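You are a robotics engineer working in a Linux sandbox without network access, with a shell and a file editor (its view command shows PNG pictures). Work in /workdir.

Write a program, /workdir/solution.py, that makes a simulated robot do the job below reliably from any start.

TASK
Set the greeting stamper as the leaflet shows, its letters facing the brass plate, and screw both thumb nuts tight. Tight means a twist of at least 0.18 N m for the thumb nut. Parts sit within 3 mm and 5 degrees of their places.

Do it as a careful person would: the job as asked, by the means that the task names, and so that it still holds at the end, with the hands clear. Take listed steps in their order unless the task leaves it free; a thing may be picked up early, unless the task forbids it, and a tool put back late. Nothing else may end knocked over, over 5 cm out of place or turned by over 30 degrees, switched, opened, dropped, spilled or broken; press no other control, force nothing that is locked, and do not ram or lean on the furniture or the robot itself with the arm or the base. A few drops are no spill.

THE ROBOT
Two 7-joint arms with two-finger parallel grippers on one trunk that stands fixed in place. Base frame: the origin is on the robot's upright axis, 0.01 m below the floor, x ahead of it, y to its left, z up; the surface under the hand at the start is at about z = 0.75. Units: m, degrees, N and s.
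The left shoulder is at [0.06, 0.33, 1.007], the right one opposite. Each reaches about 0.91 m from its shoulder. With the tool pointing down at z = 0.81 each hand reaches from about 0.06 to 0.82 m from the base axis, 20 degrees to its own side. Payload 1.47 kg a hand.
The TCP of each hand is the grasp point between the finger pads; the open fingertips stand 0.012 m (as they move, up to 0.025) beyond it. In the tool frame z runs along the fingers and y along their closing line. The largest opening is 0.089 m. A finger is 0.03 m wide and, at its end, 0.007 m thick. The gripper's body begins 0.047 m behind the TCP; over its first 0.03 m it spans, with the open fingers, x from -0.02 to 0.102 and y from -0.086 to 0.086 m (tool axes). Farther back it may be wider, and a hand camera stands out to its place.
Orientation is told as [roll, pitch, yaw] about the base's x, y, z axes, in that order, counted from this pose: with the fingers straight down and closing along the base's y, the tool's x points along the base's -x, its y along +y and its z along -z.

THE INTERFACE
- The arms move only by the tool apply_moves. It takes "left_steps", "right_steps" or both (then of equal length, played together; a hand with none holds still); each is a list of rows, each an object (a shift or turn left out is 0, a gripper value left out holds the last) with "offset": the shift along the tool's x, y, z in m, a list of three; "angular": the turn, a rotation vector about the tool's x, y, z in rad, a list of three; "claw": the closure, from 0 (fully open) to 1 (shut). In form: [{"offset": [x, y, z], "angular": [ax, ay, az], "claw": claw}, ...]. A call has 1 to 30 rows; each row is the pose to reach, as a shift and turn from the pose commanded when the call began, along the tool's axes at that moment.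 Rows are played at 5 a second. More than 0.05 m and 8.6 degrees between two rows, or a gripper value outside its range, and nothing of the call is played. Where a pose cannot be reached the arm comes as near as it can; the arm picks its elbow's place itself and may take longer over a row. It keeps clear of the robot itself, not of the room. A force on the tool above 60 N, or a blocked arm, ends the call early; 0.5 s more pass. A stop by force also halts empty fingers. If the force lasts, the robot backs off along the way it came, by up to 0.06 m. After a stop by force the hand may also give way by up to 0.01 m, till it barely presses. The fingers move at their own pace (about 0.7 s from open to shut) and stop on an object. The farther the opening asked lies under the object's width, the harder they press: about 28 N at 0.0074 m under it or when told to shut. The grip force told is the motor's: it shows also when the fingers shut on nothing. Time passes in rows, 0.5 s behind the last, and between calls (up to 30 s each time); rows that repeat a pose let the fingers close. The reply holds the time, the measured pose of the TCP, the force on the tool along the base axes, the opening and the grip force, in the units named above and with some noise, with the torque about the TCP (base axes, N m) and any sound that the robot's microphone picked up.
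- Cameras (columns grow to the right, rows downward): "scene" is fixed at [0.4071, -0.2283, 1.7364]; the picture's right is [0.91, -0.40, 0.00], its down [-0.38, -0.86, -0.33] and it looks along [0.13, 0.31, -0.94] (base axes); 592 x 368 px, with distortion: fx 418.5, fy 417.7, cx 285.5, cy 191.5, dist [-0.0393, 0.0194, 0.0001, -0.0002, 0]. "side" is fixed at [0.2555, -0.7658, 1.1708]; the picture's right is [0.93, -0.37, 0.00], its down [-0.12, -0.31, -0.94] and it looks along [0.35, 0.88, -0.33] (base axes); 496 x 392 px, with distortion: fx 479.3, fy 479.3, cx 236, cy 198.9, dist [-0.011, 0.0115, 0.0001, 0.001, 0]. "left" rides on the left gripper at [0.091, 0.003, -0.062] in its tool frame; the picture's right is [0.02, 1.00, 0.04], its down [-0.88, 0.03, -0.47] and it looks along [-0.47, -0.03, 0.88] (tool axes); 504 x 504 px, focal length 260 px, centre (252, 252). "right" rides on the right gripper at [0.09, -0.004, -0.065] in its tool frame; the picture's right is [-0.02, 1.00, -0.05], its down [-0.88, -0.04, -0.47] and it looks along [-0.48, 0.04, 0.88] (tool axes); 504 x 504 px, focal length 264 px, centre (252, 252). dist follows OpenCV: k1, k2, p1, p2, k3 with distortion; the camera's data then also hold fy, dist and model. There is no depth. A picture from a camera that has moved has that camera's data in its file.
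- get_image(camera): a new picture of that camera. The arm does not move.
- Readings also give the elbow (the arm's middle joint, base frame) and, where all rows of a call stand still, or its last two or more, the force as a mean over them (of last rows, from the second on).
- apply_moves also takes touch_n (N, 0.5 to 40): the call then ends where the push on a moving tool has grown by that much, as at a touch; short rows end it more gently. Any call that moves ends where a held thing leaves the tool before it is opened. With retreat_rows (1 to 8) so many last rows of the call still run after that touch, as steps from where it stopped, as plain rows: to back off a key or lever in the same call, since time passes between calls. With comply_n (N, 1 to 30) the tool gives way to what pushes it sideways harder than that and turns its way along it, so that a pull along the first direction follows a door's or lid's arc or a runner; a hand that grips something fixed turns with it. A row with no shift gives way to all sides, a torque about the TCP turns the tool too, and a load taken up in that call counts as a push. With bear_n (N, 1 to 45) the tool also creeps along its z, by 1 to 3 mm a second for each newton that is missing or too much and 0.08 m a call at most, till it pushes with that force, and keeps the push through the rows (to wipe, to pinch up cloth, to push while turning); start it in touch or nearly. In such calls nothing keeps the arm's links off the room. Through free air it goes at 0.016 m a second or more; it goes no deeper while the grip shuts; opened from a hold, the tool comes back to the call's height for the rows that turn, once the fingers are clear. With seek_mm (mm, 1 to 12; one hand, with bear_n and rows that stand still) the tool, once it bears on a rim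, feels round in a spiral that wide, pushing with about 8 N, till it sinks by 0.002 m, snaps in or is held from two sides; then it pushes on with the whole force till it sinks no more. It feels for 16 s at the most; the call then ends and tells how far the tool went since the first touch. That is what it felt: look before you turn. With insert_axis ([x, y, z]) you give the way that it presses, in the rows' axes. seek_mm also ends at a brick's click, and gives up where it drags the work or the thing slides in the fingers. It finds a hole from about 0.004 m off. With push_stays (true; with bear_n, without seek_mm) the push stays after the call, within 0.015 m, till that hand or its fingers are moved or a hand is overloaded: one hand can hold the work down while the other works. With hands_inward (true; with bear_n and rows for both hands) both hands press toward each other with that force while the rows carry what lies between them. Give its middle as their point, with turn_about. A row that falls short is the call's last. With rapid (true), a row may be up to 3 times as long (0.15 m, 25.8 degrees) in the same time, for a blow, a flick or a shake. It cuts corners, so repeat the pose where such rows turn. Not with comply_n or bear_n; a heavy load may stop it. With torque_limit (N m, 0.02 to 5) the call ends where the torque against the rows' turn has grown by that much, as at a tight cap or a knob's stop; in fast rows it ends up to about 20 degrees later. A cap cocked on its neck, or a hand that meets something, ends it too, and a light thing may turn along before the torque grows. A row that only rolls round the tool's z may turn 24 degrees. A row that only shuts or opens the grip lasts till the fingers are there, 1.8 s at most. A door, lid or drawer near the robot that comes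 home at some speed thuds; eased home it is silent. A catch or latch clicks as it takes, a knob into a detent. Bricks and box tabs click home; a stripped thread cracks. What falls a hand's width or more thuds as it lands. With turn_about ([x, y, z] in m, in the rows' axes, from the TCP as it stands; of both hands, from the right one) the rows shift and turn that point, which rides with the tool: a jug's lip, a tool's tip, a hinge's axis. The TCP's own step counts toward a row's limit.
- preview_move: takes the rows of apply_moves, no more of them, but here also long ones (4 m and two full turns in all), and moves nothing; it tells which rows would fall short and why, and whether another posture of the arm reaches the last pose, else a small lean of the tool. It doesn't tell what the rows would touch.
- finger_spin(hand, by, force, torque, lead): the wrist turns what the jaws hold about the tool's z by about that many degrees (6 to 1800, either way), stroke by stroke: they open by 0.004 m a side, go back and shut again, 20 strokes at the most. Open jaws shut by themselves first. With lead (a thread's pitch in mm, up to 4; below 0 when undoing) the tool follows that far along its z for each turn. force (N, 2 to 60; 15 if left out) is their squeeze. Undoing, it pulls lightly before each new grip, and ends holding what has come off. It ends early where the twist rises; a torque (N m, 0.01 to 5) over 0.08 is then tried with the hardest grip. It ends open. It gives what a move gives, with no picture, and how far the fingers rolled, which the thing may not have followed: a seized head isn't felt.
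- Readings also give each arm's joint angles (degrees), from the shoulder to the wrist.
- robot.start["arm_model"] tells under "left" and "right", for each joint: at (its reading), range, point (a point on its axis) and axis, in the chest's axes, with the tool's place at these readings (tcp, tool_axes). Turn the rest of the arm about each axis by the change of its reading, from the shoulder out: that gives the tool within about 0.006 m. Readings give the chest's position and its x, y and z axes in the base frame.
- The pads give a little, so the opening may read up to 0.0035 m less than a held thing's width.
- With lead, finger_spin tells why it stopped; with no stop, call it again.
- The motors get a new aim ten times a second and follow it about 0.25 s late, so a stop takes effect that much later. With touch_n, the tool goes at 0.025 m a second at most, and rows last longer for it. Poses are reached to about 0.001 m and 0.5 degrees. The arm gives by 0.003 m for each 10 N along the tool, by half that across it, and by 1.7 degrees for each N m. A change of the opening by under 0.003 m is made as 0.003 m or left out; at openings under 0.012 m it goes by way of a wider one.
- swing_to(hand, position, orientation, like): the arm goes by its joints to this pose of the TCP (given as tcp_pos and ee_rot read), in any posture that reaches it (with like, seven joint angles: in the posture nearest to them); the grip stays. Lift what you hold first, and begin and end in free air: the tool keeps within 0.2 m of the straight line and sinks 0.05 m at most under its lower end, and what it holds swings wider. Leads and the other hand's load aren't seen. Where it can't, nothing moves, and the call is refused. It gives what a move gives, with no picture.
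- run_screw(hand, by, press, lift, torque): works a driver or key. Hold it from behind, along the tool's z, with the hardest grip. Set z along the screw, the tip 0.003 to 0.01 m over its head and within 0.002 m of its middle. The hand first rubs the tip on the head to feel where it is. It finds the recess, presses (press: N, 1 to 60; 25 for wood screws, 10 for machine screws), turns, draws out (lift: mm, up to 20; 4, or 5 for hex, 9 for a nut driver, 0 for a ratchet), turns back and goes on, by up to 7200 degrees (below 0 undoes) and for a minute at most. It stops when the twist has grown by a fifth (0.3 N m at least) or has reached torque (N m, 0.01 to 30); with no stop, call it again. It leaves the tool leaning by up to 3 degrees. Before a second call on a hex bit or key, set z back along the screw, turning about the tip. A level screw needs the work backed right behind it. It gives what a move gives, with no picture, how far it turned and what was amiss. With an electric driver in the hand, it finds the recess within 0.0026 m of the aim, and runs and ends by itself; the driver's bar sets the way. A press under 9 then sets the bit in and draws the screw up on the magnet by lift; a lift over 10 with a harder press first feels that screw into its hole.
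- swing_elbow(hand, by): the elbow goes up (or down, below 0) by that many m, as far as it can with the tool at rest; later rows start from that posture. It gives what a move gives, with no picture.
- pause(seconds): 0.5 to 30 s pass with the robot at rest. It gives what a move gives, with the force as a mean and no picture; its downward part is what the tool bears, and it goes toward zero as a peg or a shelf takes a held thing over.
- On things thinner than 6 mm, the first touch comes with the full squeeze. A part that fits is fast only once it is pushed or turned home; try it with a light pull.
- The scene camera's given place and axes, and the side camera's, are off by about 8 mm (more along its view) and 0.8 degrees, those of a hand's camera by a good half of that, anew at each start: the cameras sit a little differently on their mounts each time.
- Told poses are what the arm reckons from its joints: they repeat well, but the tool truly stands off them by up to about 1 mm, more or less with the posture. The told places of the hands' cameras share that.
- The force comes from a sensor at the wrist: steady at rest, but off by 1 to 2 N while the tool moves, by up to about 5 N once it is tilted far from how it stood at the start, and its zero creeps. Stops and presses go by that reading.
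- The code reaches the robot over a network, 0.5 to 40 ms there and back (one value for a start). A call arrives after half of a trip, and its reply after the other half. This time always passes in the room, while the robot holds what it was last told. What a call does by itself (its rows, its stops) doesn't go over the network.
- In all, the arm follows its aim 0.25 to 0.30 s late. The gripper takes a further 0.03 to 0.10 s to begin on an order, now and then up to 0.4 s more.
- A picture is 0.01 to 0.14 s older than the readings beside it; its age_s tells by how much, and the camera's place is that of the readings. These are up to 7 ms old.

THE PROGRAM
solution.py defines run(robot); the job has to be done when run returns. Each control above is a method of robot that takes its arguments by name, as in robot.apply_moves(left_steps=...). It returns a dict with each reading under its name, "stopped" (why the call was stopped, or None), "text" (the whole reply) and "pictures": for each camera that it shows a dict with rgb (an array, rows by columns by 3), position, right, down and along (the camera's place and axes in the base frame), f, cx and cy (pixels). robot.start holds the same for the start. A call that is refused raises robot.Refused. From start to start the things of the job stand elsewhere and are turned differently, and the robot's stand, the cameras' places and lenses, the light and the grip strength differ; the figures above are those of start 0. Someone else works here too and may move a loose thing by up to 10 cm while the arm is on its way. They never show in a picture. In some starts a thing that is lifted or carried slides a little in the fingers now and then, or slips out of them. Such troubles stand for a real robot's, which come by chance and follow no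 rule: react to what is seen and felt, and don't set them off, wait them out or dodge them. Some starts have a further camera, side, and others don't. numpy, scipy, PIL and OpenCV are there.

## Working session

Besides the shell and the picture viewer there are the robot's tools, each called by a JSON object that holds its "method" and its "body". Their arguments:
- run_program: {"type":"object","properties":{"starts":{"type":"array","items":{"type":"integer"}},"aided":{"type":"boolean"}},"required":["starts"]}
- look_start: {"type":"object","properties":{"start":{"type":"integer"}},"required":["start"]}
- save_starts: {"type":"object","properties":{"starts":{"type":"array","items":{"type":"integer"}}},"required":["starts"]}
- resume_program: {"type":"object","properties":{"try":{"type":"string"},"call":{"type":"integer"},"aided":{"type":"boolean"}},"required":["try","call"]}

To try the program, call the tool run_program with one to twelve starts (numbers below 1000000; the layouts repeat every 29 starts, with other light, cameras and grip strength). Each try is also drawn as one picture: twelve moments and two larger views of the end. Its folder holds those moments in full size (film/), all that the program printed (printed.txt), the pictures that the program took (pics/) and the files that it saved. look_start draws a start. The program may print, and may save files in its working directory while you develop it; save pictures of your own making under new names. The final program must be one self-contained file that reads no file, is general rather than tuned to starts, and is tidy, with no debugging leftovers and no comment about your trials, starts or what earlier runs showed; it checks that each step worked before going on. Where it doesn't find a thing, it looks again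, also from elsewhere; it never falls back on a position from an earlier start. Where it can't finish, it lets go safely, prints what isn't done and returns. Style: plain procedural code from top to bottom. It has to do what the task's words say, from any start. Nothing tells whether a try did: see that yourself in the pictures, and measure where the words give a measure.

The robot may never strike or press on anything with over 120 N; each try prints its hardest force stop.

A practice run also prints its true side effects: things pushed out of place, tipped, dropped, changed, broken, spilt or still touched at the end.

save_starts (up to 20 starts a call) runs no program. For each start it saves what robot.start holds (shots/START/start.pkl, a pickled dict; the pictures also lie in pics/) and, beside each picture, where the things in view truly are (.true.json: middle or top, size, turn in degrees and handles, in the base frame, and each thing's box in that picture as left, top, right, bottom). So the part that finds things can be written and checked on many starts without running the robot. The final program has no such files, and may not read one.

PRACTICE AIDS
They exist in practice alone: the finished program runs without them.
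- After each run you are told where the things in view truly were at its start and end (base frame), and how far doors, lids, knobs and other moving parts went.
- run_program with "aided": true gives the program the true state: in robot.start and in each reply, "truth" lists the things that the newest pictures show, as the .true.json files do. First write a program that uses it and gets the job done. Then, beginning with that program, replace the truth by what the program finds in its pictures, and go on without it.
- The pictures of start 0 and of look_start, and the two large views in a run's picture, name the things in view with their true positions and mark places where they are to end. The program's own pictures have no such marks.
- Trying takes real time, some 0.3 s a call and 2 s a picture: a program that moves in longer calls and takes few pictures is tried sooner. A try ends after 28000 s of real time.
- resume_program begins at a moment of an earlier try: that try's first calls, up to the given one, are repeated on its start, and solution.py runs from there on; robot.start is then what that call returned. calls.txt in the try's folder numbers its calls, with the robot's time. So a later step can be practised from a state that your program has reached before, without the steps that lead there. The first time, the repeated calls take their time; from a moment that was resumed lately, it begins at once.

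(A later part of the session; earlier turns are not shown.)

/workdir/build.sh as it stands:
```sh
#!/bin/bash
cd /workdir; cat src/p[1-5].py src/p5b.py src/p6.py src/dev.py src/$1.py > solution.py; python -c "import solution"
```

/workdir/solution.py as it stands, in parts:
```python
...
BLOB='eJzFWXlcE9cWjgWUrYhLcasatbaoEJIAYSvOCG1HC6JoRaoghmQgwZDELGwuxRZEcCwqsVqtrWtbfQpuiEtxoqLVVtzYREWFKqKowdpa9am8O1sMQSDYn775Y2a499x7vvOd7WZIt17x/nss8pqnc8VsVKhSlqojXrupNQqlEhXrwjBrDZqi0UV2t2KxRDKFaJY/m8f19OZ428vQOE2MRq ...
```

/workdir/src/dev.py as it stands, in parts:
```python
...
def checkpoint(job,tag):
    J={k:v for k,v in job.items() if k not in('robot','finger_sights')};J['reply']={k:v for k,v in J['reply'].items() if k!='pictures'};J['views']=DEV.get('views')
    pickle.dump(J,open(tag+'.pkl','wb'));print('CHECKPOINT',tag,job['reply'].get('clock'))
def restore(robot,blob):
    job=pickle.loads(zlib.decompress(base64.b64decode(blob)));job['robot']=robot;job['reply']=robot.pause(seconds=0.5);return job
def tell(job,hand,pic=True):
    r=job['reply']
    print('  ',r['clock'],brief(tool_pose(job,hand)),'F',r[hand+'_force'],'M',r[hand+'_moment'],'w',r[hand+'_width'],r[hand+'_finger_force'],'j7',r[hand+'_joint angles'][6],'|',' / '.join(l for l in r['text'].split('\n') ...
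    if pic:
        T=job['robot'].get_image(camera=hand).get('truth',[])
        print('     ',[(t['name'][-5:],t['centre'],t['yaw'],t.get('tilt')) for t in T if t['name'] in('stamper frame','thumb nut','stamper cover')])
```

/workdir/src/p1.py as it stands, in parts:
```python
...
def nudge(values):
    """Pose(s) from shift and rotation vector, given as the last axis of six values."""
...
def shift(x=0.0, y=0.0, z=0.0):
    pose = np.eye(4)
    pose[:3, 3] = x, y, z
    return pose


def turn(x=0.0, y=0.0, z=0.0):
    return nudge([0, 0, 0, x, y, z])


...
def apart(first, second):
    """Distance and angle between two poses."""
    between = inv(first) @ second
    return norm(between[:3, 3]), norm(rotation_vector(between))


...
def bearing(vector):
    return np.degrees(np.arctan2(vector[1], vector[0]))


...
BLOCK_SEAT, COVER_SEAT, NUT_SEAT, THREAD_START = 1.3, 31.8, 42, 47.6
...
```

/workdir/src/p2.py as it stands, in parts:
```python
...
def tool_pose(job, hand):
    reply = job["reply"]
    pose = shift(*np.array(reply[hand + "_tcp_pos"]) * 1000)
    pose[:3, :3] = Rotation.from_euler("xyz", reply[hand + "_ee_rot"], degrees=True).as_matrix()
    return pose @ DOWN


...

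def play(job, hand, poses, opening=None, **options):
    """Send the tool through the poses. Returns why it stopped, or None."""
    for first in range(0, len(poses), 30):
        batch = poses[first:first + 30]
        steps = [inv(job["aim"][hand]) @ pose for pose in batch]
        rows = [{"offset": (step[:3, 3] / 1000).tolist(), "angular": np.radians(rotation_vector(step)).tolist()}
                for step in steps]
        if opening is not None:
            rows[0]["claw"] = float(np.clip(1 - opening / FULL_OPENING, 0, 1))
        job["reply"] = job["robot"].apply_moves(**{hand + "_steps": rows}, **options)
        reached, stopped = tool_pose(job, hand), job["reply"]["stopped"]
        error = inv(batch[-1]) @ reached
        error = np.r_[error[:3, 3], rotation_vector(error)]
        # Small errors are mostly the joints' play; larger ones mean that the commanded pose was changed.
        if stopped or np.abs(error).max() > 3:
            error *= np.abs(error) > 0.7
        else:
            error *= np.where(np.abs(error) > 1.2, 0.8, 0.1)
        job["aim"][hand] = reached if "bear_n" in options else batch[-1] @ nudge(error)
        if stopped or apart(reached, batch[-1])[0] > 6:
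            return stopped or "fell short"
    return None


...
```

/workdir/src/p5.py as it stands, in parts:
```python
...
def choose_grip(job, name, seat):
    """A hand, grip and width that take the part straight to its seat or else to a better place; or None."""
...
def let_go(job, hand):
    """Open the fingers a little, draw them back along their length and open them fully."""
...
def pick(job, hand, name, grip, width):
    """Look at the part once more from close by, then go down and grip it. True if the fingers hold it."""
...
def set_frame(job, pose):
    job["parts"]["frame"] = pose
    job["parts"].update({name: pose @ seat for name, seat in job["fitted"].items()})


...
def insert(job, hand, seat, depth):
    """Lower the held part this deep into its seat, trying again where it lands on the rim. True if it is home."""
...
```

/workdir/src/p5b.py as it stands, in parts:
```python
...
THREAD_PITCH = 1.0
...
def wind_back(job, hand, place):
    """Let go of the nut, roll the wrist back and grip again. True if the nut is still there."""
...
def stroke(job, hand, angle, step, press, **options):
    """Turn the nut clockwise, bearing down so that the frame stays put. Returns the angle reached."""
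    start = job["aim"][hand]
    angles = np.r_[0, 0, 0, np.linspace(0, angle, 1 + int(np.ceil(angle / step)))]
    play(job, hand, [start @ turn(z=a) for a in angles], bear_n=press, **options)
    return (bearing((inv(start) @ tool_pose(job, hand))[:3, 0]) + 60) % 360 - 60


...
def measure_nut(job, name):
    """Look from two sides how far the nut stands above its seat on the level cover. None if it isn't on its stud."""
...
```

```bash
cd /workdir && cat src/p4.py
```

```text
# ---------------------------------------------------------------- finding things

# Hue range, least saturation and least brightness, in a picture balanced so that the board is grey 100.
PAINTS = {"red": (-22, 9, 0.42, 35), "orange": (11, 29, 0.56, 70), "green": (85, 165, 0.2, 20),
          "blue": (200, 243, 0.3, 25), "purple": (248, 305, 0.25, 25)}
BLOCKS = [colour + " block" for colour in PAINTS]
NUTS = ["first nut", "second nut"]
PLAN_STEP = 2.0
PLAN = np.stack(np.meshgrid(np.arange(240, 1000, PLAN_STEP), np.arange(-680, 680, PLAN_STEP)), -1)


def hue_saturation_value(image, grey):
    hue, saturation, value = cv2.split(cv2.cvtColor((image * 100 / grey).astype(np.float32), cv2.COLOR_RGB2HSV))
    return (hue + 40) % 360 - 40, saturation, value


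def paint_mask(image, grey, colour):
    hue, saturation, value = hue_saturation_value(image, grey)
    low, high, least_saturation, least_value = PAINTS[colour]
    return ((hue > low) & (hue < high) & (saturation > least_saturation) & (value > least_value)).astype(np.uint8)


def resample(job, view, points):
    """The colours that a view shows at a grid of points, and where it shows them."""
    coarse = points[::3, ::3]
    seen = in_sight(job, view, coarse.reshape(-1, 3), margin=3).reshape(coarse.shape[:2]).astype(np.uint8)
    seen = cv2.resize(seen, points.shape[1::-1], interpolation=cv2.INTER_NEAREST) > 0
    return lookup(view["image"], project(job, view, points)), seen


def plan_view(job, view, height):
    """The view redrawn as seen from straight above, for things this high above the board."""
    return resample(job, view, np.dstack([PLAN, np.full(PLAN.shape[:2], job["board_top"] + height)]))


def grey_of(job, view):
    """The colour that the grey board has in this view."""
    if "grey" not in view:
        colours, seen = plan_view(job, view, 0)
        if "board" in job:
            seen &= board_margin(job, PLAN) > 12
        colours = colours[seen]
        if len(colours) > 1500:
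            warmth = colours[:, 0] / (colours[:, 2] + 1)
            colours = colours[warmth <= np.percentile(warmth, 85 if "board" in job else 25)]
            job["grey"][view["hand"]] = np.median(colours, 0)
        view["grey"] = job["grey"][view["hand"]]
    return view["grey"]


def board_margin(job, places):
    """How far places lie inside the board's edge; below zero outside it."""
    pose, half = job["board"]
    return (half - np.abs((places[..., :2] - pose[:2, 3]) @ pose[:2, :2])).min(-1)


def before_leaflet(job, places):
    if "leaflet" not in job:
        return board_margin(job, places) > 0
    sheet = job["leaflet"]
    return (places[..., :2] - sheet[:2, 3]) @ sheet[:2, 1] < 0


def find_board(job, views):
    """The grey board, as a pose with x along it and y towards the leaflet, and its half sizes."""
    votes = np.zeros(PLAN.shape[:2])
    for view in views:
        colours, seen = plan_view(job, view, 0)
        _, saturation, value = hue_saturation_value(cv2.blur(colours, (3, 3)), grey_of(job, view))
        votes += seen * np.where((saturation < 0.15) & (value > 50) & (value < 150), 1, -1)
    mask = cv2.morphologyEx((votes > 0).astype(np.uint8), cv2.MORPH_OPEN, np.ones((9, 9)))
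    outlines = cv2.findContours(mask, cv2.RETR_EXTERNAL, cv2.CHAIN_APPROX_NONE)[0]
    if not outlines:
        return False
    middle, size, angle = cv2.minAreaRect(max(outlines, key=cv2.contourArea))
    yaw = wrap(angle + 90 * (size[0] > size[1]), 180) - 90
    half = np.array([max(size), min(size)]) * PLAN_STEP / 2
    if not (300 < half[0] < 460 and 115 < half[1] < 185):
        return False
    job["board"] = shift(*PLAN[0, 0] + np.array(middle) * PLAN_STEP) @ turn(z=yaw), half
    for view in views:
        del view["grey"]
    return True


def find_leaflet(job, views):
    """The sheet that leans back behind the board: origin at the middle of its foot, y up the page."""
    def sheet(stack):
        return job["board"][0] @ shift(0, job["board"][1][1] + 25, job["board_top"] - 4) @ nudge(stack) @ turn(55)

    rim = np.vstack([line((-210, 0, 0), (210, 0, 0), 20, 0.03), line((210, 0, 0), (210, 315, 0), 16, 0.03),
                     line((-210, 315, 0), (-210, 0, 0), 16, 0.03)])
    inward = np.cross(UP, rim[:, 3:])
    values, contrast = np.zeros(6), 0
    for ranges, step, band in (((48, 120, 10), 6, 7), ((8, 8, 2), 1.5, 3)):
        trials = values + trial_grid((ranges[1], ranges[0], 0, 0, 0, ranges[2]), [step] * 5 + [step / 4])
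        poses, scores, count = sheet(trials), np.zeros(len(trials)), 1
        for view in views:
            seen = in_sight(job, view, apply(sheet(values), rim[:, :3]), margin=8)
            if seen.any():
                whiteness = cv2.blur((view["image"] / grey_of(job, view)).min(2), (3, 3))
                in_camera = inv(camera_of(job, view)) @ poses
                inner, outer = (lookup(whiteness, trace(view, np.c_[rim[:, :3] + inward * side, inward][seen],
                                                        in_camera)[0]) for side in (band, -band))
                scores += np.clip(inner - outer, -0.8, 0.8).sum(1)
                count += seen.sum()
        values, contrast = trials[np.argmax(scores)], scores.max() / count
    if contrast > 0.2:
        job["leaflet"] = sheet(values)
    return contrast > 0.2


def update_furniture(job):
    top = job["board_top"]
    job["furniture"] = [box((200, 1300), (-900, 900), (0, top - 6))]
    if "board" in job:
        pose, half = job["board"]
        job["furniture"].append((pose @ shift(z=top - 50), np.r_[half + 5, 50], False))
    if "leaflet" in job:
        job["furniture"].append((job["leaflet"] @ shift(0, 158, -36), np.array([215, 163, 40]), False))


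def template_matches(feature, seen, draw, size, yaws, count):
    """The best places of a drawn shape in a plan view, as (score, place, yaw)."""
    grid = np.stack(np.meshgrid(*[np.arange(-size, size + 0.1, PLAN_STEP)] * 2), -1)
    feature = np.where(seen, feature, 0).astype(np.float32)
    scores = []
    for yaw in yaws:
        inside, around = draw(*np.abs(grid @ turn(z=yaw)[:2, :2]).transpose(2, 0, 1))
        around &= ~inside
        kernel = (inside / inside.sum() - around / around.sum()).astype(np.float32)
        unseen = cv2.filter2D((~seen).astype(np.float32), -1, np.abs(kernel))
        scores.append(cv2.filter2D(feature, -1, kernel) - 0.5 * unseen)
    best, best_yaw, matches = np.max(scores, 0), np.argmax(scores, 0), []
    for _ in range(count):
        cell = np.unravel_index(np.argmax(best), best.shape)
        matches.append((best[cell], PLAN[cell], yaws[best_yaw[cell]]))
        best[norm(PLAN - PLAN[cell], axis=2) < 25] = -1
    return matches


def paint_blobs(job, view, colour):
    """The convex outlines of the patches of a block's paint."""
    mask = paint_mask(view["image"], grey_of(job, view), colour)
    mask = cv2.morphologyEx(cv2.medianBlur(mask, 3), cv2.MORPH_CLOSE, np.ones((5, 5)))
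    hulls = [cv2.convexHull(outline) for outline in cv2.findContours(mask, cv2.RETR_EXTERNAL, cv2.CHAIN_APPROX_SIMPLE)[0]]
    return [hull[:, 0].astype(np.float32) for hull in hulls if cv2.contourArea(hull) > 30]


def blob_middle(hull):
    moments = cv2.moments(hull)
    return np.array([moments["m10"], moments["m01"]]) / moments["m00"]


def block_sightings(job, view, name):
    """Patches of the block's paint that have a block's size, as (score, place of the head, outline)."""
    sightings, camera = [], camera_of(job, view)
    for hull in paint_blobs(job, view, name.split()[0]):
        place = on_plane(job, view, blob_middle(hull), job["board_top"] + 18)
        ray = apply(inv(camera), place)
        area = cv2.contourArea(hull) * (ray[2] / view["focal"]) ** 2 * unit(ray)[2] / job["scale"] ** 2
        roundness = 4 * np.pi * cv2.contourArea(hull) / cv2.arcLength(hull, True) ** 2
        if 150 < area < 1500 and roundness > 0.55 and before_leaflet(job, place) and place[0] > PLAN[0, 0, 0]:
            sightings.append((roundness - 0.4 * abs(np.log(area / 720)), place, hull))
    return sightings


def sightings_of(job, view, name):
    """Where this view seems to show the part, as (score, rough pose)."""
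    kind, scale, top = kind_of(name), job["scale"], job["board_top"]
    if kind == "block":
        return [(score, shift(*place[:2], top)) for score, place, _ in block_sightings(job, view, name)]
    colours, seen = plan_view(job, view, 11)
    hue, saturation, _ = hue_saturation_value(colours, grey_of(job, view))
    seen &= before_leaflet(job, PLAN)
    if kind == "nut":
        brass = np.clip(1.6 - np.abs(hue - 41) / 9, 0, 1) * np.clip((saturation - 0.35) / 0.35, 0, 1.2)
        matches = template_matches(brass, seen, lambda x, y: (np.hypot(x, y) < 13 * scale, np.hypot(x, y) < 21),
                                   22, [0], 4)
    else:
        wood = np.clip((saturation - 0.1) / 0.2, 0, 1) * (np.abs(hue - 22) < 25)
        margin = board_margin(job, PLAN)
        beside_board = seen & (np.abs(margin + 40) < 25)
        if beside_board.any():
            table = np.median(colours[beside_board], 0)
            wood *= (margin > 12) | (norm(colours - table, axis=2) > 0.25 * norm(table))
        half_width = 23 if kind == "frame" else 14

        def draw(x, y):
            x, y = x / scale, y / scale
            return ((x < 94) & (y < half_width) & ((kind == "cover") | (x > 58) | (y > 9)),
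                    (x < 104) & (y < half_width + 10))

        matches = template_matches(wood, seen, draw, 116, np.arange(0, 180, 5), 2)
    return [(score, shift(*place, top) @ turn(z=yaw)) for score, place, yaw in matches if score > 0.12]


def likely_poses(job, views, name):
    """Rough poses of a part from several views, the best supported first, leaving out other parts' places."""
    sightings = sorted((found for view in views for found in sightings_of(job, view, name)), key=lambda s: -s[0])
    rivals = {"nut": NUTS + ["orange block"], "cover": ["frame"]}.get(kind_of(name), [])
    taken = [job["parts"][other][:2, 3] for other in rivals if other != name and other in job["parts"]]
    groups = []
    for score, pose in sightings:
        near = [group for group in groups if apart(group[1], pose)[0] < 25]
        if near:
            near[0][0] += 0.3 * score ** 2
        elif all(norm(pose[:2, 3] - place) > (45 if name == "cover" else 18) for place in taken):
            groups.append([score, pose])
    return [pose for _, pose in sorted(groups, key=lambda group: -group[0])]


def look_from(job, hand, pose):
    """Go there and take a view. Returns a list of that view, empty if the way was blocked."""
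    return [take_view(job, hand)] if travel(job, hand, pose) else []


def survey(job, hand):
    """Look over one side of the table from high up."""
    stations = ((500, 260, 40, -8), (640, 300, 35, 8), (640, 90, 32, 20), (500, 60, 32, -5))
    return [view for x, y, roll, lean in stations for view in
            look_from(job, hand, upright_tool(job, hand, (x, y * SIDE[hand], job["board_top"] + 250), roll, lean))]


def viewpoints(job, point, height, hands=SIDE):
    """A hand, and its free poses at this height over a point, by wrist roll. It leans if the point is far."""
    solids = other_solids(job) + job["furniture"]
    hands = sorted(hands, key=lambda hand: norm(point - job["shoulder"][hand]))
    for hand, (extra, lean) in itertools.product(hands, itertools.product((0, 30, 60), (0, 10, 20, 30, 40))):
        points = hand_points(job, hand, FULL_OPENING)
        poses = {roll: upright_tool(job, hand, point, roll, lean) @ shift(z=-height - extra)
                 for roll in range(40, 321, 20)}
        poses = {roll: pose for roll, pose in poses.items()
                 if reachable(job, hand, pose) and clearance(apply(pose, points), solids) > 14}
        if len(poses) > 7:
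            return hand, poses
    return hands[0], {}


def views_around(job, point, height, hands=SIDE):
    """Yield the growing list of close views of a point, from up to three sides."""
    hand, poses = viewpoints(job, point, height, hands)
    rolls = (60, 180, 300) if job["reply"][hand + "_joint angles"][6] < 0 else (300, 180, 60)
    views = []
    for wanted in rolls if poses else ():
        views += look_from(job, hand, poses[min(poses, key=lambda roll: abs(roll - wanted))])
        if views:
            yield views


def view_facing(job, point, direction, height, hands=SIDE):
    """A list of one view of a point, with the camera standing off in this direction."""
    hand, poses = viewpoints(job, point, height, hands)
    return look_from(job, hand, max(poses.values(), key=lambda pose: pose[:3, 0] @ direction)) if poses else []


def head_from_outlines(job, outlines, place):
    """The pose of the box that fits the head's outlines, given as (view, hull). Its sides are not told apart."""
    corners = np.array(list(itertools.product((-1, 1), repeat=3))) * HEAD_HALF * job["scale"]
    ways = circle(0, 1, 0, 32)[:, :2].T
    extents = [(hull @ ways).max(0) + 0.3 for _, hull in outlines]
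    cameras = [inv(camera_of(job, view)) for view, _ in outlines]

    def misses(values, start):
        pose = shift(*place) @ nudge(values) @ start
        return np.concatenate([(to_pixels(view, apply(camera @ pose, corners)) @ ways).max(0) - extent
                               for (view, _), camera, extent in zip(outlines, cameras, extents)])

    starts = [turn(z=yaw) @ face for face in (turn(), turn(x=90), turn(y=90)) for yaw in (0, 45, 90, 135)]
    fits = [least_squares(misses, np.zeros(6), args=(start,), loss="soft_l1", x_scale=[3, 3, 3, 10, 10, 10], max_nfev=25)
            for start in starts]
    best = np.argmin([fit.cost for fit in fits])
    return shift(*place) @ nudge(fits[best].x) @ starts[best]


def lettering_misfit(job, views, name, pose):
    """How badly the block's letters, plain faces and bare shank agree with the views if it has this pose."""
    u, v = trial_grid((1, 1), (0.2, 0.2)).T
    one = np.ones(len(u))
    patches = [("letter", (0, 0, 1), np.c_[6.5 * u, 9 * v, BLOCK_TOP * one])]
    for side in (-1, 1):
        patches += [("plain" if side > 0 else "letter", (0, side, 0), np.c_[4.5 * u, side * 14 * one, 22.5 + 4.5 * v]),
                    ("plain", (side, 0, 0), np.c_[side * 11 * one, 9 * u, 22.5 + 4.5 * v]),
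                    ("bare", (0, side, 0), np.c_[6 * u, side * 11.1 * one, 8 + 4 * v]),
                    ("bare", (side, 0, 0), np.c_[side * 9.1 * one, 8 * u, 8 + 4 * v])]
    patches.append(("rubber", (0, 0, -1), np.c_[6 * u, 8 * v, 0 * one]))
    misfit = 0.0
    for view, (look, normal, points) in itertools.product(views, patches):
        eye = apply(inv(pose), camera_of(job, view)[:3, 3]) / job["scale"]
        places = apply(pose, points * job["scale"])
        seen = ~hidden(eye, points, SHAPES["block"]["solids"], -0.2) & in_sight(job, view, places, other_solids(job, name))
        weight = (unit(eye - points.mean(0)) @ normal - 0.12) * seen.mean()
        if weight > 0.02:
            colours, grey = lookup(view["image"], project(job, view, places[seen])[None]), grey_of(job, view)
            painted = paint_mask(colours, grey, name.split()[0])
            white = np.mean((hue_saturation_value(colours, grey)[1] < 0.3) & (painted == 0))
            lettered = min(white / 0.15, 1)
            misfit += weight * {"letter": 1 - lettered, "plain": lettered, "rubber": lettered,
                                "bare": painted.mean() + white / 2}[look]
    return misfit


def fit_block(job, views, name, place):
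    """The block's full pose from views of several sides, or None if they leave it in doubt."""
    outlines = []
    for view in views:
        near = [found for found in block_sightings(job, view, name) if norm(found[1][:2] - place[:2]) < 45]
        if near:
            outlines.append((view, max(near, key=lambda found: found[0])[2]))
    if len(outlines) < 2:
        return None
    head = head_from_outlines(job, outlines, place)
    views = [view for view, _ in outlines]
    poses = [head @ flip @ shift(z=-HEAD_MIDDLE * job["scale"]) for flip in (turn(), turn(x=180), turn(y=180), turn(z=180))]
    misfits = np.array([lettering_misfit(job, views, name, pose) for pose in poses])
    best, second = np.argsort(misfits)[:2]
    pose, quality = fit_part(job, views, name, poses[best], [0] * 6, (1, 1, 1, 3, 3, 3), shift(*head[:3, 3]))
    if quality < 0.45 or misfits[second] - misfits[best] < 0.1:
        return None
    flat = resting_flat(job, name, pose)
    return flat if apart(flat, pose)[1] < 5 else pose


def middle_of(job, name, pose):
    """The middle of the piece of a part that is gripped."""
    height = {"block": HEAD_MIDDLE, "nut": 8.5, "cover": 45, "frame": 9}[kind_of(name)]
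    return apply(pose, (0, 0, height * job["scale"]))


def resting_flat(job, name, pose):
    """The pose turned about its middle until its most nearly upright axis is upright."""
    axis = pose[:3, np.argmax(np.abs(pose[2, :3]))]
    middle = middle_of(job, name, pose)
    return shift(*middle) @ turn(*-lean_of(axis * np.sign(axis[2]))) @ shift(*-middle) @ pose


def examine(job, name, rough):
    """Look closely at where a part seems to be. If it is there, note its exact pose and return True."""
    kind = kind_of(name)
    job["parts"][name] = rough
    for views in views_around(job, middle_of(job, name, rough), {"frame": 110, "cover": 60}.get(kind, 55)):
        if kind == "block":
            sightings = block_sightings(job, views[-1], name)
            if len(views) == 1 and not any(norm(place[:2] - rough[:2, 3]) < 50 for _, place, _ in sightings):
                break
            pose = fit_block(job, views, name, middle_of(job, name, rough))
        else:
            fits = [fit_part(job, views, name, moved_to(rough, [*rough[:2, 3], floor]),
                             (10, 10, 0, 0, 0, 0 if kind == "nut" else 4), (9, 9, 1, 0, 0, 0 if kind == "nut" else 4))
                    for floor in floors_at(job, rough[:3, 3])]
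            pose, quality = max(fits, key=lambda fit: fit[1])
            if quality < 0.3:
                break
            if quality < 0.55 or len(views) < 2:
                continue
        if pose is not None:
            job["parts"][name] = pose
            return True
    del job["parts"][name]
    return False


def floors_at(job, place):
    """The heights at which a thing may stand there: on the board, on the table, or near the edge either."""
    margin = board_margin(job, place)
    return [job["board_top"]] * int(margin > -15) + [job["board_top"] - 6 * job["scale"]] * int(margin < 10)


def note_loose_parts(job, views):
    """Bring the rough places of all parts that are not yet fitted up to date."""
    for name in BLOCKS + ["cover"] + NUTS:
        if name not in job["fitted"]:
            poses = likely_poses(job, views, name)[:1]
            if poses and (name not in job["parts"] or apart(poses[0], job["parts"][name])[0] > 30):
                job["parts"][name] = poses[0]


def locate(job, name):
    """Find a loose part exactly: where it was last seen, else round about there, else anywhere on the table."""
    if name in job["parts"]:
        last = job["parts"][name]
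        if examine(job, name, last):
            return True
        views = next(views_around(job, np.r_[last[:2, 3], job["board_top"]], 190), [])
        if any(examine(job, name, rough) for rough in likely_poses(job, views, name)[:1]):
            return True
    for _ in range(2):
        views = survey(job, "left") + survey(job, "right")
        if any(examine(job, name, rough) for rough in likely_poses(job, views, name)[:4]):
            return True
    return False


def plate_score(job, views, pose):
    """How much more the middle of the frame's -y side looks like brass than its ends do."""
    x, z = np.meshgrid(np.arange(-80, 81.0, 2), np.arange(5, 12.0))
    points = apply(pose, np.dstack([x, 0 * x - 23.5, z]) * job["scale"])
    view = max(views, key=lambda v: -unit(camera_of(job, v)[:3, 3] - pose[:3, 3]) @ pose[:3, 1])
    seen = in_sight(job, view, points.reshape(-1, 3), other_solids(job, "frame")).reshape(x.shape)
    colours = lookup(view["image"], project(job, view, points)) / grey_of(job, view)
    yellowness = (colours[..., 1] - colours[..., 2]) / (colours[..., 1] + 0.05)
    middle, ends = yellowness[seen & (np.abs(x) < 24)], yellowness[seen & (np.abs(x) > 38)]
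    return np.median(middle) - np.median(ends) if min(len(middle), len(ends)) > 20 else 0.0


def calibrate_on_frame(job, hand, views, pose):
    """Fit the frame's pose, the parts' scale and the camera's seat together. Returns the pose, or None."""
    fingers, seat = job["finger_sights"][hand], job["camera"][hand]
    sights = [(view, visible_edges(job, view, "frame", pose)) for view in views]
    sights = [(view, samples) for view, samples in sights if len(samples) > 120]

    def place(stack):
        from_tool = inv(nudge(stack[:, :6]) @ seat)
        frame = shift(*pose[:3, 3]) @ nudge(stack[:, 6:12]) @ moved_to(pose, np.zeros(3))
        frame[:, :3, :3] *= job["scale"] * (1 + stack[:, 12, None, None] / 100)
        return [from_tool @ inv(view["tool"]) @ frame for view, _ in sights] + [from_tool] * len(fingers)

    spread = np.array([0.2, 0.2, 0.2, 0.2, 0.6, 0.2, 5, 5, 9, 0.1, 0.1, 3, 5])
    values, quality = fit_edges(sights + fingers, place, np.zeros(13), spread, (3, 3, 2, 2, 1.5))
    if quality < 0.6 or len(sights) < 3:
        return None
    job["camera"][hand] = nudge(values[:6]) @ seat
    job["scale"] *= 1 + values[12] / 100
    return shift(*pose[:3, 3] + values[6:9]) @ turn(z=values[11]) @ moved_to(pose, np.zeros(3))


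def size_up_frame(job, views, rough):
    """Find the frame's height and scale, both still unknown, from distant views. Returns pose, scale, quality."""
    sights = [(view, visible_edges(job, view, "frame", rough)) for view in views]
    sights = [(view, samples) for view, samples in sights if len(samples) > 120]
    if len(sights) < 2:
        return rough, 1.0, 0.0
    cameras = [inv(camera_of(job, view)) @ rough for view, _ in sights]

    def place(stack):
        frame = nudge(stack[:, :6])
        frame[:, :3, :3] *= 1 + stack[:, 6, None, None] / 100
        return [camera @ frame for camera in cameras]

    trials = trial_grid((15, 12, 21, 0, 0, 4, 8), (3, 3, 3, 1, 1, 2, 4))
    values = search_edges([(view, samples[::3]) for view, samples in sights], place, trials)
    values, quality = fit_edges(sights, place, values, np.array([20, 20, 20, 0, 0, 5, 10]), (3, 2, 2, 1.5))
    return rough @ nudge(values[:6]), 1 + values[6] / 100, quality


def read_leaflet(job, view):
    """The blocks' names from left to right as steps 2 to 4 draw them, or None if that is not plain to see.

    Each step draws its new blocks in full colour, in one row, and those already set pale.
    """
    x, y = np.meshgrid(np.arange(-100, 200.0), np.arange(175, 245.0))
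    colours, seen = resample(job, view, apply(job["leaflet"], np.dstack([x, y, 0 * x])))
    hue, saturation, _ = hue_saturation_value(colours, np.percentile(colours.reshape(-1, 3), 75, axis=0))
    found = []
    for colour, (low, high, least_saturation, _) in PAINTS.items():
        ink = cv2.blur(((hue > low) & (hue < high) & seen) * saturation ** 3, (20, 24))
        peak = ink >= 0.9 * ink.max()
        if ink.max() < 0.15 * least_saturation ** 3:
            return None
        found.append((x[peak].mean(), y[peak].mean(), np.ptp(x[peak]), colour + " block"))
    across, heights, widths, order = zip(*sorted(found))
    return list(order) if min(np.diff(across)) > 12 and np.ptp(heights) < 15 and max(widths) < 20 else None


def leaflet_viewpoints(job):
    """Yield hands and poses that face the leaflet's upper row of pictures."""
    solids = other_solids(job) + job["furniture"]
    row = apply(job["leaflet"], (50, 235, 0))
    hands = sorted(SIDE, key=lambda hand: norm(row - job["shoulder"][hand]))
    for distance, lean, hand in itertools.product((280, 330, 380), (30, 42), hands):
        tool = upright_tool(job, hand, row, 35, lean)
        camera = tool @ job["camera"][hand]
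        tool = shift(*row - camera[:3, 3] - distance * camera[:3, 2]) @ tool
        if reachable(job, hand, tool) and clearance(apply(tool, hand_points(job, hand, FULL_OPENING)), solids) > 30:
            yield hand, tool
```

```bash
cd /workdir && cat src/p5b.py src/p6.py src/dev.py src/x2.py src/x3.py mkres.py off.py
```

```text
# ---------------------------------------------------------------- turning the nuts

THREAD_PITCH = 1.0
STROKE = 216


def take_nut(job, name):
    """Grip a nut on its stud with the wrist wound back. Returns the hand, or None."""
    pose = job["parts"][name]
    hand = nearer_hand(job, pose[:3, 3])
    _, grip, width = grips_for(job, name)[0]
    tool = upright_tool(job, hand, apply(pose, grip[:3, 3]) + 0.7 * UP, WOUND_BACK[hand])
    return hand if pick(job, hand, name, inv(pose) @ tool, width) else None


def wind_back(job, hand, place):
    """Let go of the nut, roll the wrist back and grip again. True if the nut is still there."""
    set_opening(job, hand, job["grip_width"] + 2 * FINGER_GAP)
    start = upright_tool(job, hand, place, WOUND_BACK[hand])
    ahead = (bearing((inv(start) @ job["aim"][hand])[:3, 0]) + 60) % 360 - 60
    play(job, hand, [start @ turn(z=angle) for angle in np.linspace(ahead, 0, 2 + int(abs(ahead) / 22))])
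    set_opening(job, hand, job["grip_width"] - 12)
    return still_held(job, hand)


def stroke(job, hand, angle, step, press, **options):
    """Turn the nut clockwise, bearing down so that the frame stays put. Returns the angle reached."""
    start = job["aim"][hand]
    angles = np.r_[0, 0, 0, np.linspace(0, angle, 1 + int(np.ceil(angle / step)))]
    play(job, hand, [start @ turn(z=a) for a in angles], bear_n=press, **options)
    return (bearing((inv(start) @ tool_pose(job, hand))[:3, 0]) + 60) % 360 - 60


def spin_nut(job, hand, angle, step, press, torque):
    """Turn the held nut on, stroke by stroke. Returns "turned", "resists" or "lost"."""
    place = job["aim"][hand][:3, 3].copy()
    count = int(np.ceil(angle / min(STROKE, 26 * step)))
    for index in range(count):
        if index and not wind_back(job, hand, place):
            return "lost"
        place[2] -= THREAD_PITCH * stroke(job, hand, angle / count, step, press, torque_limit=torque) / 360
        if job["reply"]["stopped"]:
            return "resists" if still_held(job, hand) else "lost"
    return "turned"


def measure_nut(job, name):
    """Look from two sides how far the nut stands above its seat on the level cover. None if it isn't on its stud."""
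    expected = job["parts"][name]
    for views in views_around(job, middle_of(job, name, expected), 55):
        if len(views) > 1:
            pose, quality = fit_part(job, views, name, expected, (4, 4, 5, 0, 0, 0), (9, 9, 9, 0, 0, 0))
            if quality > 0.5 and (refit_frame(job, views) or confirm_frame(job)):
                found = (inv(job["parts"]["frame"]) @ pose)[:3, 3]
                if norm(found[:2] - job["fitted"][name][:2, 3]) < 2:
                    job["fitted"][name] = shift(job["fitted"][name][0, 3], 0, found[2])
                    set_frame(job, job["parts"]["frame"])
                    return found[2] - NUT_SEAT * job["scale"]
    return None


# ---------------------------------------------------------------- the job

def begin(robot):
    start = robot.start
    job = {"robot": robot, "reply": start, "scale": 1.0, "board_top": 750.0, "parts": {}, "fitted": {}, "held": {},
           "grey": {hand: np.full(3, 115.0) for hand in SIDE}, "finger_sights": {}, "told_camera": {}, "shoulder": {}}
    job["aim"] = {hand: tool_pose(job, hand) for hand in SIDE}
    for hand in SIDE:
        picture = robot.get_image(camera=hand)["pictures"][hand]
        job["told_camera"][hand] = inv(job["aim"][hand]) @ told_camera(picture)
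        job["shoulder"][hand] = 1000 * (np.array(start["chest position"]) + start["arm_model"][hand]["point"][0])
    job["camera"] = dict(job["told_camera"])
    update_furniture(job)
    return job


def study_table(job):
    """Calibrate the cameras and find the board, the frame, the leaflet and, roughly, the loose parts."""
    views = []
    for hand in SIDE:
        park(job, hand)
        seen = survey(job, hand)
        set_opening(job, hand, 0)
        shut = take_view(job, hand)
        set_opening(job, hand, FULL_OPENING)
        if not calibrate_on_fingers(job, hand, seen + [shut]):
            return False
        views += seen
    if not find_board(job, views):
        return False
    job["parts"], job["scale"] = {}, 1.0
    for rough in likely_poses(job, views, "frame")[:4]:
        pose, scale, quality = size_up_frame(job, views, rough)
        if quality > 0.6:
            job["parts"]["frame"], job["scale"], job["board_top"] = pose, scale, pose[2, 3]
            break
    if "frame" not in job["parts"] or not find_board(job, views) or not find_leaflet(job, views):
        return False
    update_furniture(job)
    note_loose_parts(job, views)
    return True


def study_frame(job):
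    """Look all round the frame with each hand that reaches it, to refine the cameras' seats and the parts' scale."""
    middle = middle_of(job, "frame", job["parts"]["frame"])
    pose = None
    for hand in sorted(SIDE, key=lambda hand: hand == nearer_hand(job, middle)):
        for views in views_around(job, middle, 100, [hand]):
            pose = calibrate_on_frame(job, hand, views, job["parts"]["frame"]) if len(views) == 3 else None
    if pose is not None:
        job["parts"]["frame"], job["board_top"] = pose, pose[2, 3]
        update_furniture(job)
    return pose is not None


def find_plate(job):
    """Tell on which long side of the frame the brass plate is, and turn the frame's axes to match."""
    pose = job["parts"]["frame"]
    views = [view for side in (-1, 1) for view in view_facing(job, pose[:3, 3], side * pose[:3, 1], 85)]
    if len(views) < 2 or not refit_frame(job, views):
        return False
    poses = [job["parts"]["frame"] @ turn(z=yaw) for yaw in (0, 180)]
    scores = [plate_score(job, views, pose) for pose in poses]
    set_frame(job, poses[np.argmax(scores)])
    return np.ptp(scores) > 0.08


def confirm_frame(job):
    """Make sure of the frame's pose, seeking it anew if it has been moved."""
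    frame = job["parts"]["frame"]
    views = view_facing(job, frame[:3, 3], -frame[:3, 1], 130)
    return refit_frame(job, views, 10) or (locate(job, "frame") and find_plate(job))


def stretch_to(job, frame):
    """How far from the nearer shoulder the farthest of the frame's pockets and studs lies."""
    seats = apply(frame, [(x * job["scale"], 0, 0) for x in POCKETS + STUDS])
    return np.min([norm((seats - job["shoulder"][hand])[:, :2], axis=1) for hand in SIDE], 0).max()


def draw_nearer(job):
    """If the hands can't work upright all over the frame, slide it nearer, by a stud or by the cover's knob."""
    for _ in range(4):
        frame = job["parts"]["frame"]
        if stretch_to(job, frame) < 702:
            return True
        outline, solids = surface_points(solids_of(job, "frame", frame)[:1], 9), other_solids(job, "frame", *job["fitted"])
        ways = sorted(trial_grid((160, 160, 0), (8, 8, 1)),
                      key=lambda way: norm(way) + 3 * max(stretch_to(job, shift(*way) @ frame), 688))
        way = next((way for way in ways if all(clearance(outline + way * t, solids) > 12 * t for t in (1, 0.6, 0.3))), None)
        handle = "cover" if "cover" in job["fitted"] else "frame"
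        options = list(free_grips(job, handle, job["parts"][handle], grips_for(job, handle)))
        if way is None or not options:
            return False
        _, hand, grip, width = min(options, key=lambda option: option[0])
        if pick(job, hand, handle, grip, width):
            start = job["aim"][hand]
            creep(job, hand, shift(*way) @ start, 3, force=10)
            frame = job["aim"][hand] @ inv(start) @ frame
            let_go(job, hand)
            set_frame(job, frame)
        if not confirm_frame(job):
            return False
    return stretch_to(job, job["parts"]["frame"]) < 702


def read_order(job):
    for hand, pose in leaflet_viewpoints(job):
        for view in look_from(job, hand, pose):
            order = read_leaflet(job, view)
            if order:
                return order
    return None


def fit_in(job, name, seat):
    """Bring a block or the cover to its seat, regrasping on the way as need be. True once it is seen there."""
    depth = job["scale"] * (STUD_TOP - BLOCK_TOP if name == "cover" else FRAME_TOP)
    for attempt in range(10):
        if (attempt or name not in job["parts"]) and not locate(job, name):
            return False
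        plan = choose_grip(job, name, seat)
        if plan is None or not pick(job, plan[0], name, *plan[1:]):
            continue
        hand = plan[0]
        if not insert(job, hand, seat, depth):
            set_aside(job, hand, seat)
            continue
        let_go(job, hand)
        if is_seated(job, hand, name, seat):
            job["fitted"][name] = seat
            set_frame(job, job["parts"]["frame"])
            return True
    return False


# ---- dev hooks
import pickle,time,base64,zlib
np.set_printoptions(precision=2,suppress=True,linewidth=200)
DEV={'depth':0,'pics':0}
def brief(x):
    if isinstance(x,dict): return 'view%d'%x.get('n',-1) if 'image' in x else ''
    if isinstance(x,np.ndarray) and x.shape==(4,4):
        if x[2,2]<-0.3: l,y=lean_and_yaw(x@DOWN); t='v'
        else: l,y=lean_and_yaw(x); t='^'
        return '<%.1f %.1f %.1f %s%.1f,%.1f y%.1f>'%(*x[:3,3],t,l[0],l[1],y)
    if isinstance(x,(list,tuple)): return '('+' '.join(brief(y) for y in x[:7])+')'
    if isinstance(x,(float,np.floating)): return '%.2f'%x
    return str(x)[:90]
def traced(name,nargs):
    f=globals()[name]
    def g(*a,**k):
        DEV['depth']+=1;t=time.process_time()
        try: r=f(*a,**k)
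        finally: DEV['depth']-=1
        job=a[0]
        print('%4.0f'%job['reply'].get('clock',0)+' '*(1+DEV['depth'])+name,' '.join(brief(x) for x in a[1:1+nargs]),'->',brief(r),'[%.0fs]'%(time.process_time()-t) if time.process_time()-t>2 else '',EXTRA.get(name,lambda *a:'')(*a),flush=True)
        return r
    globals()[name]=g
EXTRA={'creep':lambda job,hand,*a:brief(tool_pose(job,hand))+str(job['reply'][hand+'_force']),
 'check_hold':lambda job,hand,*a:brief(job['held'][hand][1])+' w%.1f'%opening_of(job,hand),
 'pick':lambda job,hand,*a:brief(job['held'].get(hand))+' w%.1f'%opening_of(job,hand),
 'examine':lambda job,name,*a:brief(job['parts'].get(name)),
 'calibrate_on_frame':lambda job,*a:'%.4f'%job['scale']}
for n_,k_ in dict(study_table=0,measure_nut=1,spin_nut=5,draw_nearer=0,confirm_frame=0,calibrate_on_frame=1,find_plate=0,plate_score=0,read_order=0,examine=2,locate=1,choose_grip=1,pick=2,creep=2,check_hold=0,fit_part=2,set_aside=1,insert=1,is_seated=2,fit_in=1).items():
    if n_ in globals(): traced(n_,k_)
_tv=take_view
def take_view(job,hand):
    v=_tv(job,hand);DEV['pics']+=1;v['n']=DEV['pics'];DEV.setdefault('views',[]).append({k:x for k,x in v.items() if k!='image'});return v
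_play=play
def play(job,hand,poses,opening=None,**o):
    r=_play(job,hand,poses,opening,**o)
    if r and 'as much as was asked' not in r: print('   STOP',hand,r[:150],brief(poses[-1]),brief(tool_pose(job,hand)),job['reply'][hand+'_joint angles'])
    for k in job['reply']:
        if 'sound' in k or 'heard' in k: print('   SOUND',job['reply'][k])
    return r
def checkpoint(job,tag):
    J={k:v for k,v in job.items() if k not in('robot','finger_sights')};J['reply']={k:v for k,v in J['reply'].items() if k!='pictures'};J['views']=DEV.get('views')
    pickle.dump(J,open(tag+'.pkl','wb'));print('CHECKPOINT',tag,job['reply'].get('clock'))
def restore(robot,blob):
    job=pickle.loads(zlib.decompress(base64.b64decode(blob)));job['robot']=robot;job['reply']=robot.pause(seconds=0.5);return job
def tell(job,hand,pic=True):
    r=job['reply']
    print('  ',r['clock'],brief(tool_pose(job,hand)),'F',r[hand+'_force'],'M',r[hand+'_moment'],'w',r[hand+'_width'],r[hand+'_finger_force'],'j7',r[hand+'_joint angles'][6],'|',' / '.join(l for l in r['text'].split('\n') if not l.startswith(('left_','right_','chest','clock','truth')) and 'allow a turn' not in l)[:400])
    if pic:
        T=job['robot'].get_image(camera=hand).get('truth',[])
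        print('     ',[(t['name'][-5:],t['centre'],t['yaw'],t.get('tilt')) for t in T if t['name'] in('stamper frame','thumb nut','stamper cover')])
def run(robot):
    job=begin(robot)
    try:
        assert study_table(job) and study_frame(job) and find_plate(job)
        order=read_order(job)
        for name in sorted(BLOCKS+NUTS+['cover'],key=lambda n:job['parts'][n][1,3]): locate(job,name)
        checkpoint(job,'located')
        for name,x in zip(order,POCKETS):
            assert fit_in(job,name,shift(x*job['scale']))
        checkpoint(job,'blocks')
        assert fit_in(job,'cover',shift(z=BLOCK_TOP*job['scale']))
    finally:
        checkpoint(job,'end')
def run(robot):
    job=restore(robot,BLOB);s=job['scale'];hand='right'
    try:
        job['aim'][hand]=tool_pose(job,hand);job['held']={}
        job['fitted']['first nut']=shift(-78*s,0,43*s);set_frame(job,shift(668.1,-134.6,753)@turn(z=72.2))
        measure_nut(job,'first nut')
        name='second nut';seat=shift(78*s,0,THREAD_START*s)
        hand,grip,width=choose_grip(job,name,seat)
        assert pick(job,hand,name,grip,width)
        assert insert(job,hand,seat,2.4*s)
        tell(job,hand)
        assert spin_nut(job,hand,4.2*360,18,6,0.12)=='turned'
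        tell(job,hand)
        let_go(job,hand);job['fitted'][name]=seat
        measure_nut(job,name)
    finally: checkpoint(job,'end')
import sys,zlib,base64,os,pickle
J=pickle.load(open(sys.argv[1],'rb'));J.pop('views',None)
blob=base64.b64encode(zlib.compress(pickle.dumps(J))).decode()
os.system('./build.sh '+sys.argv[2]);open('solution.py','a').write('\nBLOB=%r\n'%blob)
"""offline helpers: job,views = load('runs/008_start7')"""
exec(''.join(open(f'/workdir/src/p{i}.py').read() for i in (1,2,3,4,5,'5b',6)))
exec(open('/workdir/src/dev.py').read().split('def traced')[0])
import glob,os,sys
from PIL import Image
from mont import mont
def load(d,tag='end'):
    job=pickle.load(open(f'{d}/{tag}.pkl','rb'))
    V=pickle.load(open(f'{d}/end.pkl','rb'))['views']
    f=[x for x in glob.glob(d+'/pics/*.png') if not os.path.basename(x).startswith('000')]
    f=sorted(f,key=lambda x:int(os.path.basename(x).split('_')[0]))
    import json
    pos=[np.array(json.load(open(x[:-4]+'.json'))['position'])*1000 for x in f];g=[];k=0
    for v in V:
        c=(v['tool']@job['told_camera'][v['hand']])[:3,3]
        while norm(pos[k]-c)>0.15: k+=1
        g.append(f[k]);k+=1
    f=g
    class L:
        def __getitem__(s,n):
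            v=V[n-1]
            if 'image' not in v: v['rgb']=np.array(Image.open(f[n-1]).convert('RGB'));v['image']=cv2.GaussianBlur(v['rgb'].astype('f4'),(0,0),0.7);v['file']=f[n-1]
            return v
        def __len__(s): return len(V)
    return job,L()
def overlay(job,view,items,centre=None,half=60,zoom=3):
    """items: (name,pose)"""
    c=project(job,view,np.array([middle_of(job,*items[0]) if centre is None else centre]))[0]
    M=np.array([[zoom,0,zoom*(half-c[0])],[0,zoom,zoom*(half-c[1])]],float)
    im=cv2.warpAffine(view['rgb'][...,::-1].copy(),M,(int(2*half*zoom),)*2,flags=cv2.INTER_CUBIC)
    for (n,p),col in zip(items,[(0,255,0),(255,0,255),(0,255,255),(255,255,0)]):
        e=visible_edges(job,view,n,p)
        if len(e):
            for q in project(job,view,apply(p,e[:,:3]*job['scale']))@M[:,:2].T+M[:,2]: cv2.circle(im,tuple(int(round(x*8)) for x in q),6,col,-1,cv2.LINE_AA,3)
    return im

import re
def P(s,k=0):
    g=re.findall(r'<(\S+) (\S+) (\S+) ([v^])(\S+),(\S+) y(\S+)>',s)[k]
    p=shift(*map(float,g[:3]))@turn(float(g[4]),float(g[5]))@turn(z=float(g[6]))
    return p@DOWN if g[3]=='v' else p
```

```bash
cd /workdir && ls runs && cat runs/017*/printed.txt | cut -c1-300 && tail -40 runs/017*/calls.txt | cut -c1-250
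```

```text
003_start0
004_start1
004_start13
004_start17
004_start2
004_start25
004_start28
004_start6
004_start8
005_start2
006_start2
007_start0
007_start12
007_start16
007_start22
007_start26
007_start27
007_start3
007_start7
008_start7
009_start7
010_start7
011_start7
012_start7
013_start7
014_start7
015_start7
016_start7
017_start7
1077  fit_part (view1 view2) first nut -> (<643.1 -212.3 797.4 ^-0.0,0.0 y72.2> 0.85)  
1077  fit_part (view1 view2) frame -> (<667.5 -135.5 753.6 ^0.0,-0.0 y72.2> 0.76)  
1077 measure_nut first nut -> -0.03  
1077 choose_grip second nut -> (right <0.0 0.0 29.0 v-0.0,0.0 y-165.0> 27.11)  
1083  fit_part (view3) second nut -> (<705.7 -471.1 752.9 ^0.0,-0.0 y0.0> 0.84)  
1089  creep right <705.7 -471.1 781.9 v0.0,-0.0 y-165.0> -> 0.86  <706.5 -471.2 781.6 v-0.1,-0.0 y-164.9>[-0.5, 0.1, -0.6]
1090 pick right second nut -> True  (second nut <-0.8 -0.1 28.8 v-0.0,0.0 y-165.0>) w26.7
1098   fit_part (view4) second nut -> (<692.8 -58.0 824.4 ^-0.1,-0.2 y122.1> 0.93)  
1098   fit_part (view4) second nut -> (<692.5 -57.7 824.6 ^0.6,0.5 y122.1> 0.95)  
1098  check_hold  -> True  <-0.8 -0.1 28.8 v0.0,0.0 y-165.0> w26.7
1098  fit_part (view4) frame -> (<667.8 -134.1 753.5 ^0.0,-0.0 y72.1> 0.63)  
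1101   fit_part (view5) second nut -> (<693.3 -56.4 809.6 ^-0.1,-0.2 y122.1> 0.92)  
1101   fit_part (view5) second nut -> (<692.8 -56.0 809.9 ^0.6,0.5 y122.1> 0.92)  
1101  check_hold  -> True  <-0.8 -0.1 28.8 v0.0,0.0 y-165.0> w26.7
1101  fit_part (view5) frame -> (<667.7 -134.3 753.2 ^0.0,-0.0 y72.1> 0.62)  
1105  creep right <692.1 -56.3 830.1 v-0.0,-0.0 y-42.9> -> 1.29  <691.9 -55.5 831.1 v-0.1,-0.1 y-42.9>[-0.1, 0.4, 1.4]
1105 insert right -> True  
   1105.0 <691.9 -55.5 831.1 v-0.1,-0.1 y-42.9> F [-0.1, 0.4, 1.4] M [-0.02, 0.03, 0.0] w 0.0267 27.6 j7 -105.0 | 
      [('frame', [0.668, -0.134, 0.779], 72.0, 0), ('cover', [0.667, -0.135, 0.816], 72.0, 0), ('b nut', [0.643, -0.212, 0.805], -120.0, 0), ('b nut', [0.693, -0.057, 0.809], 10.0, 0)]
   STOP right fell short <692.1 -56.2 829.0 v-0.0,0.0 y-46.6> <691.1 -53.1 823.3 v0.0,0.4 y-46.3> [11.6, 56.8, 22.9, 58.0, -20.1, 69.1, -101.5]
   STOP right stopped in row 12 (right hand): the torque grew by the amount asked; the commanded pose is now the measured one <691.0 -53.1 823.2 v0.0,0.0 y97.4> <694.2 -54.7 822.0 v0.2,-0.4 y-166.1> [22.2, 54.5, 2.2, 59.2, -1.9, 66.0, 10.4]
1128 spin_nut right 1512.00 18 6 0.12 -> resists  
CHECKPOINT end 1128.2
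Traceback (most recent call last):
  File "solution.py", line 1619, in run
    assert spin_nut(job,hand,4.2*360,18,6,0.12)=='turned'
           ^^^^^^^^^^^^^^^^^^^^^^^^^^^^^^^^^^^^^^^^^^^^^^
AssertionError
572 1059.6 s apply_moves
573 1061.4 s apply_moves
574 1062.2 s apply_moves
575 1063.8 s apply_moves
576 1065.0 s apply_moves
577 1066.0 s pause
578 1066.0 s get_image
579 1067.1 s pause
580 1070.5 s apply_moves
581 1071.5 s pause
582 1071.6 s get_image
583 1076.0 s apply_moves
584 1077.0 s pause
585 1077.0 s get_image
586 1082.0 s apply_moves
587 1083.0 s pause
588 1083.0 s get_image
589 1084.6 s apply_moves
590 1085.8 s apply_moves
591 1088.6 s apply_moves
592 1090.0 s apply_moves
593 1096.8 s apply_moves
594 1097.8 s pause
595 1097.8 s get_image
596 1098.7 s apply_moves
597 1099.7 s apply_moves
598 1100.7 s pause
599 1100.8 s get_image
600 1102.0 s apply_moves
601 1105.0 s apply_moves
602 1105.0 s get_image
603 1108.9 s apply_moves
604 1110.7 s apply_moves
605 1113.7 s apply_moves
606 1115.0 s apply_moves
607 1118.8 s apply_moves
608 1120.6 s apply_moves
609 1123.4 s apply_moves
610 1125.0 s apply_moves
611 1128.2 s apply_moves
```

```bash
cd /workdir && python - <<'E'
import re
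s=open('src/p2.py').read()
s=s.replace('''def play(job, hand, poses, opening=None, **options):
    """Send the tool through the poses. Returns why it stopped, or None."""''','''def play(job, hand, poses, opening=None, pressing=False, **options):
    """Send the tool through the poses. Returns why it stopped, or None. A pressing tool need not get there."""''')
s=s.replace('''        # Small errors are mostly the joints' play; larger ones mean that the commanded pose was changed.
        if stopped or np.abs(error).max() > 3:''','''        # Small errors are mostly the joints' play; larger ones mean that the commanded pose was changed.
        if pressing and not stopped:
            error *= 0
        elif stopped or np.abs(error).max() > 3:''')
s=s.replace('''reached if "bear_n" in options else batch[-1] @ nudge(error)
        if stopped or apart(reached, batch[-1])[0] > 6:''','''batch[-1] @ nudge(error)
        if stopped or norm(error[:3]) > 6:''')
open('src/p2.py','w').write(s)
s=open('src/p5b.py').read()
a=s.index('def stroke');b=s.index('def spin_nut')
s=s[:a]+'''def stroke(job, hand, angle, step, press, **options):
    """Turn the nut clockwise, bearing down with `press` N so that the frame stays put. Returns the angle reached."""
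    start, give = job["aim"][hand], press * ARM_GIVE
    poses = [start @ turn(z=a) @ shift(z=give + THREAD_PITCH * a / 360)
             for a in np.linspace(0, angle, 1 + int(np.ceil(angle / step)))]
    play(job, hand, [start @ shift(z=give / 2)] + poses + [poses[-1] @ shift(z=-give)], pressing=True, **options)
    return (bearing((inv(start) @ tool_pose(job, hand))[:3, 0]) + 60) % 360 - 60


'''+s[b:]
s=s.replace("STROKE = 216\n","STROKE = 216\nARM_GIVE = 0.3\n")
open('src/p5b.py','w').write(s)
E
cat > src/x3.py <<'E'
def run(robot):
    job=restore(robot,BLOB);s=job['scale'];hand='right'
    try:
        job['aim'][hand]=tool_pose(job,hand);job['held']={}
        job['fitted']['first nut']=shift(-78*s,0,43*s);set_frame(job,shift(668.1,-134.6,753)@turn(z=72.2))
        measure_nut(job,'first nut')
        name='second nut';seat=shift(78*s,0,THREAD_START*s)
        hand,grip,width=choose_grip(job,name,seat)
        assert pick(job,hand,name,grip,width)
        assert insert(job,hand,seat,2.4*s)
        tell(job,hand)
        place = job["aim"][hand][:3, 3].copy()
        for i in range(14):
            if i: wind_back(job,hand,place)
            place[2]-=stroke(job,hand,216,18 if i<6 else 9,7,torque_limit=0.1)/360
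            tell(job,hand)
            if job['reply']['stopped']: break
        let_go(job,hand);job['fitted'][name]=seat;job['parts'][name]=job['parts']['frame']@shift(78*s,0,43*s)
        measure_nut(job,name)
        tell(job,hand)
    finally: checkpoint(job,'end')
E
python mkres.py runs/011_start7/end.pkl x3
```

```text
(no output)
```

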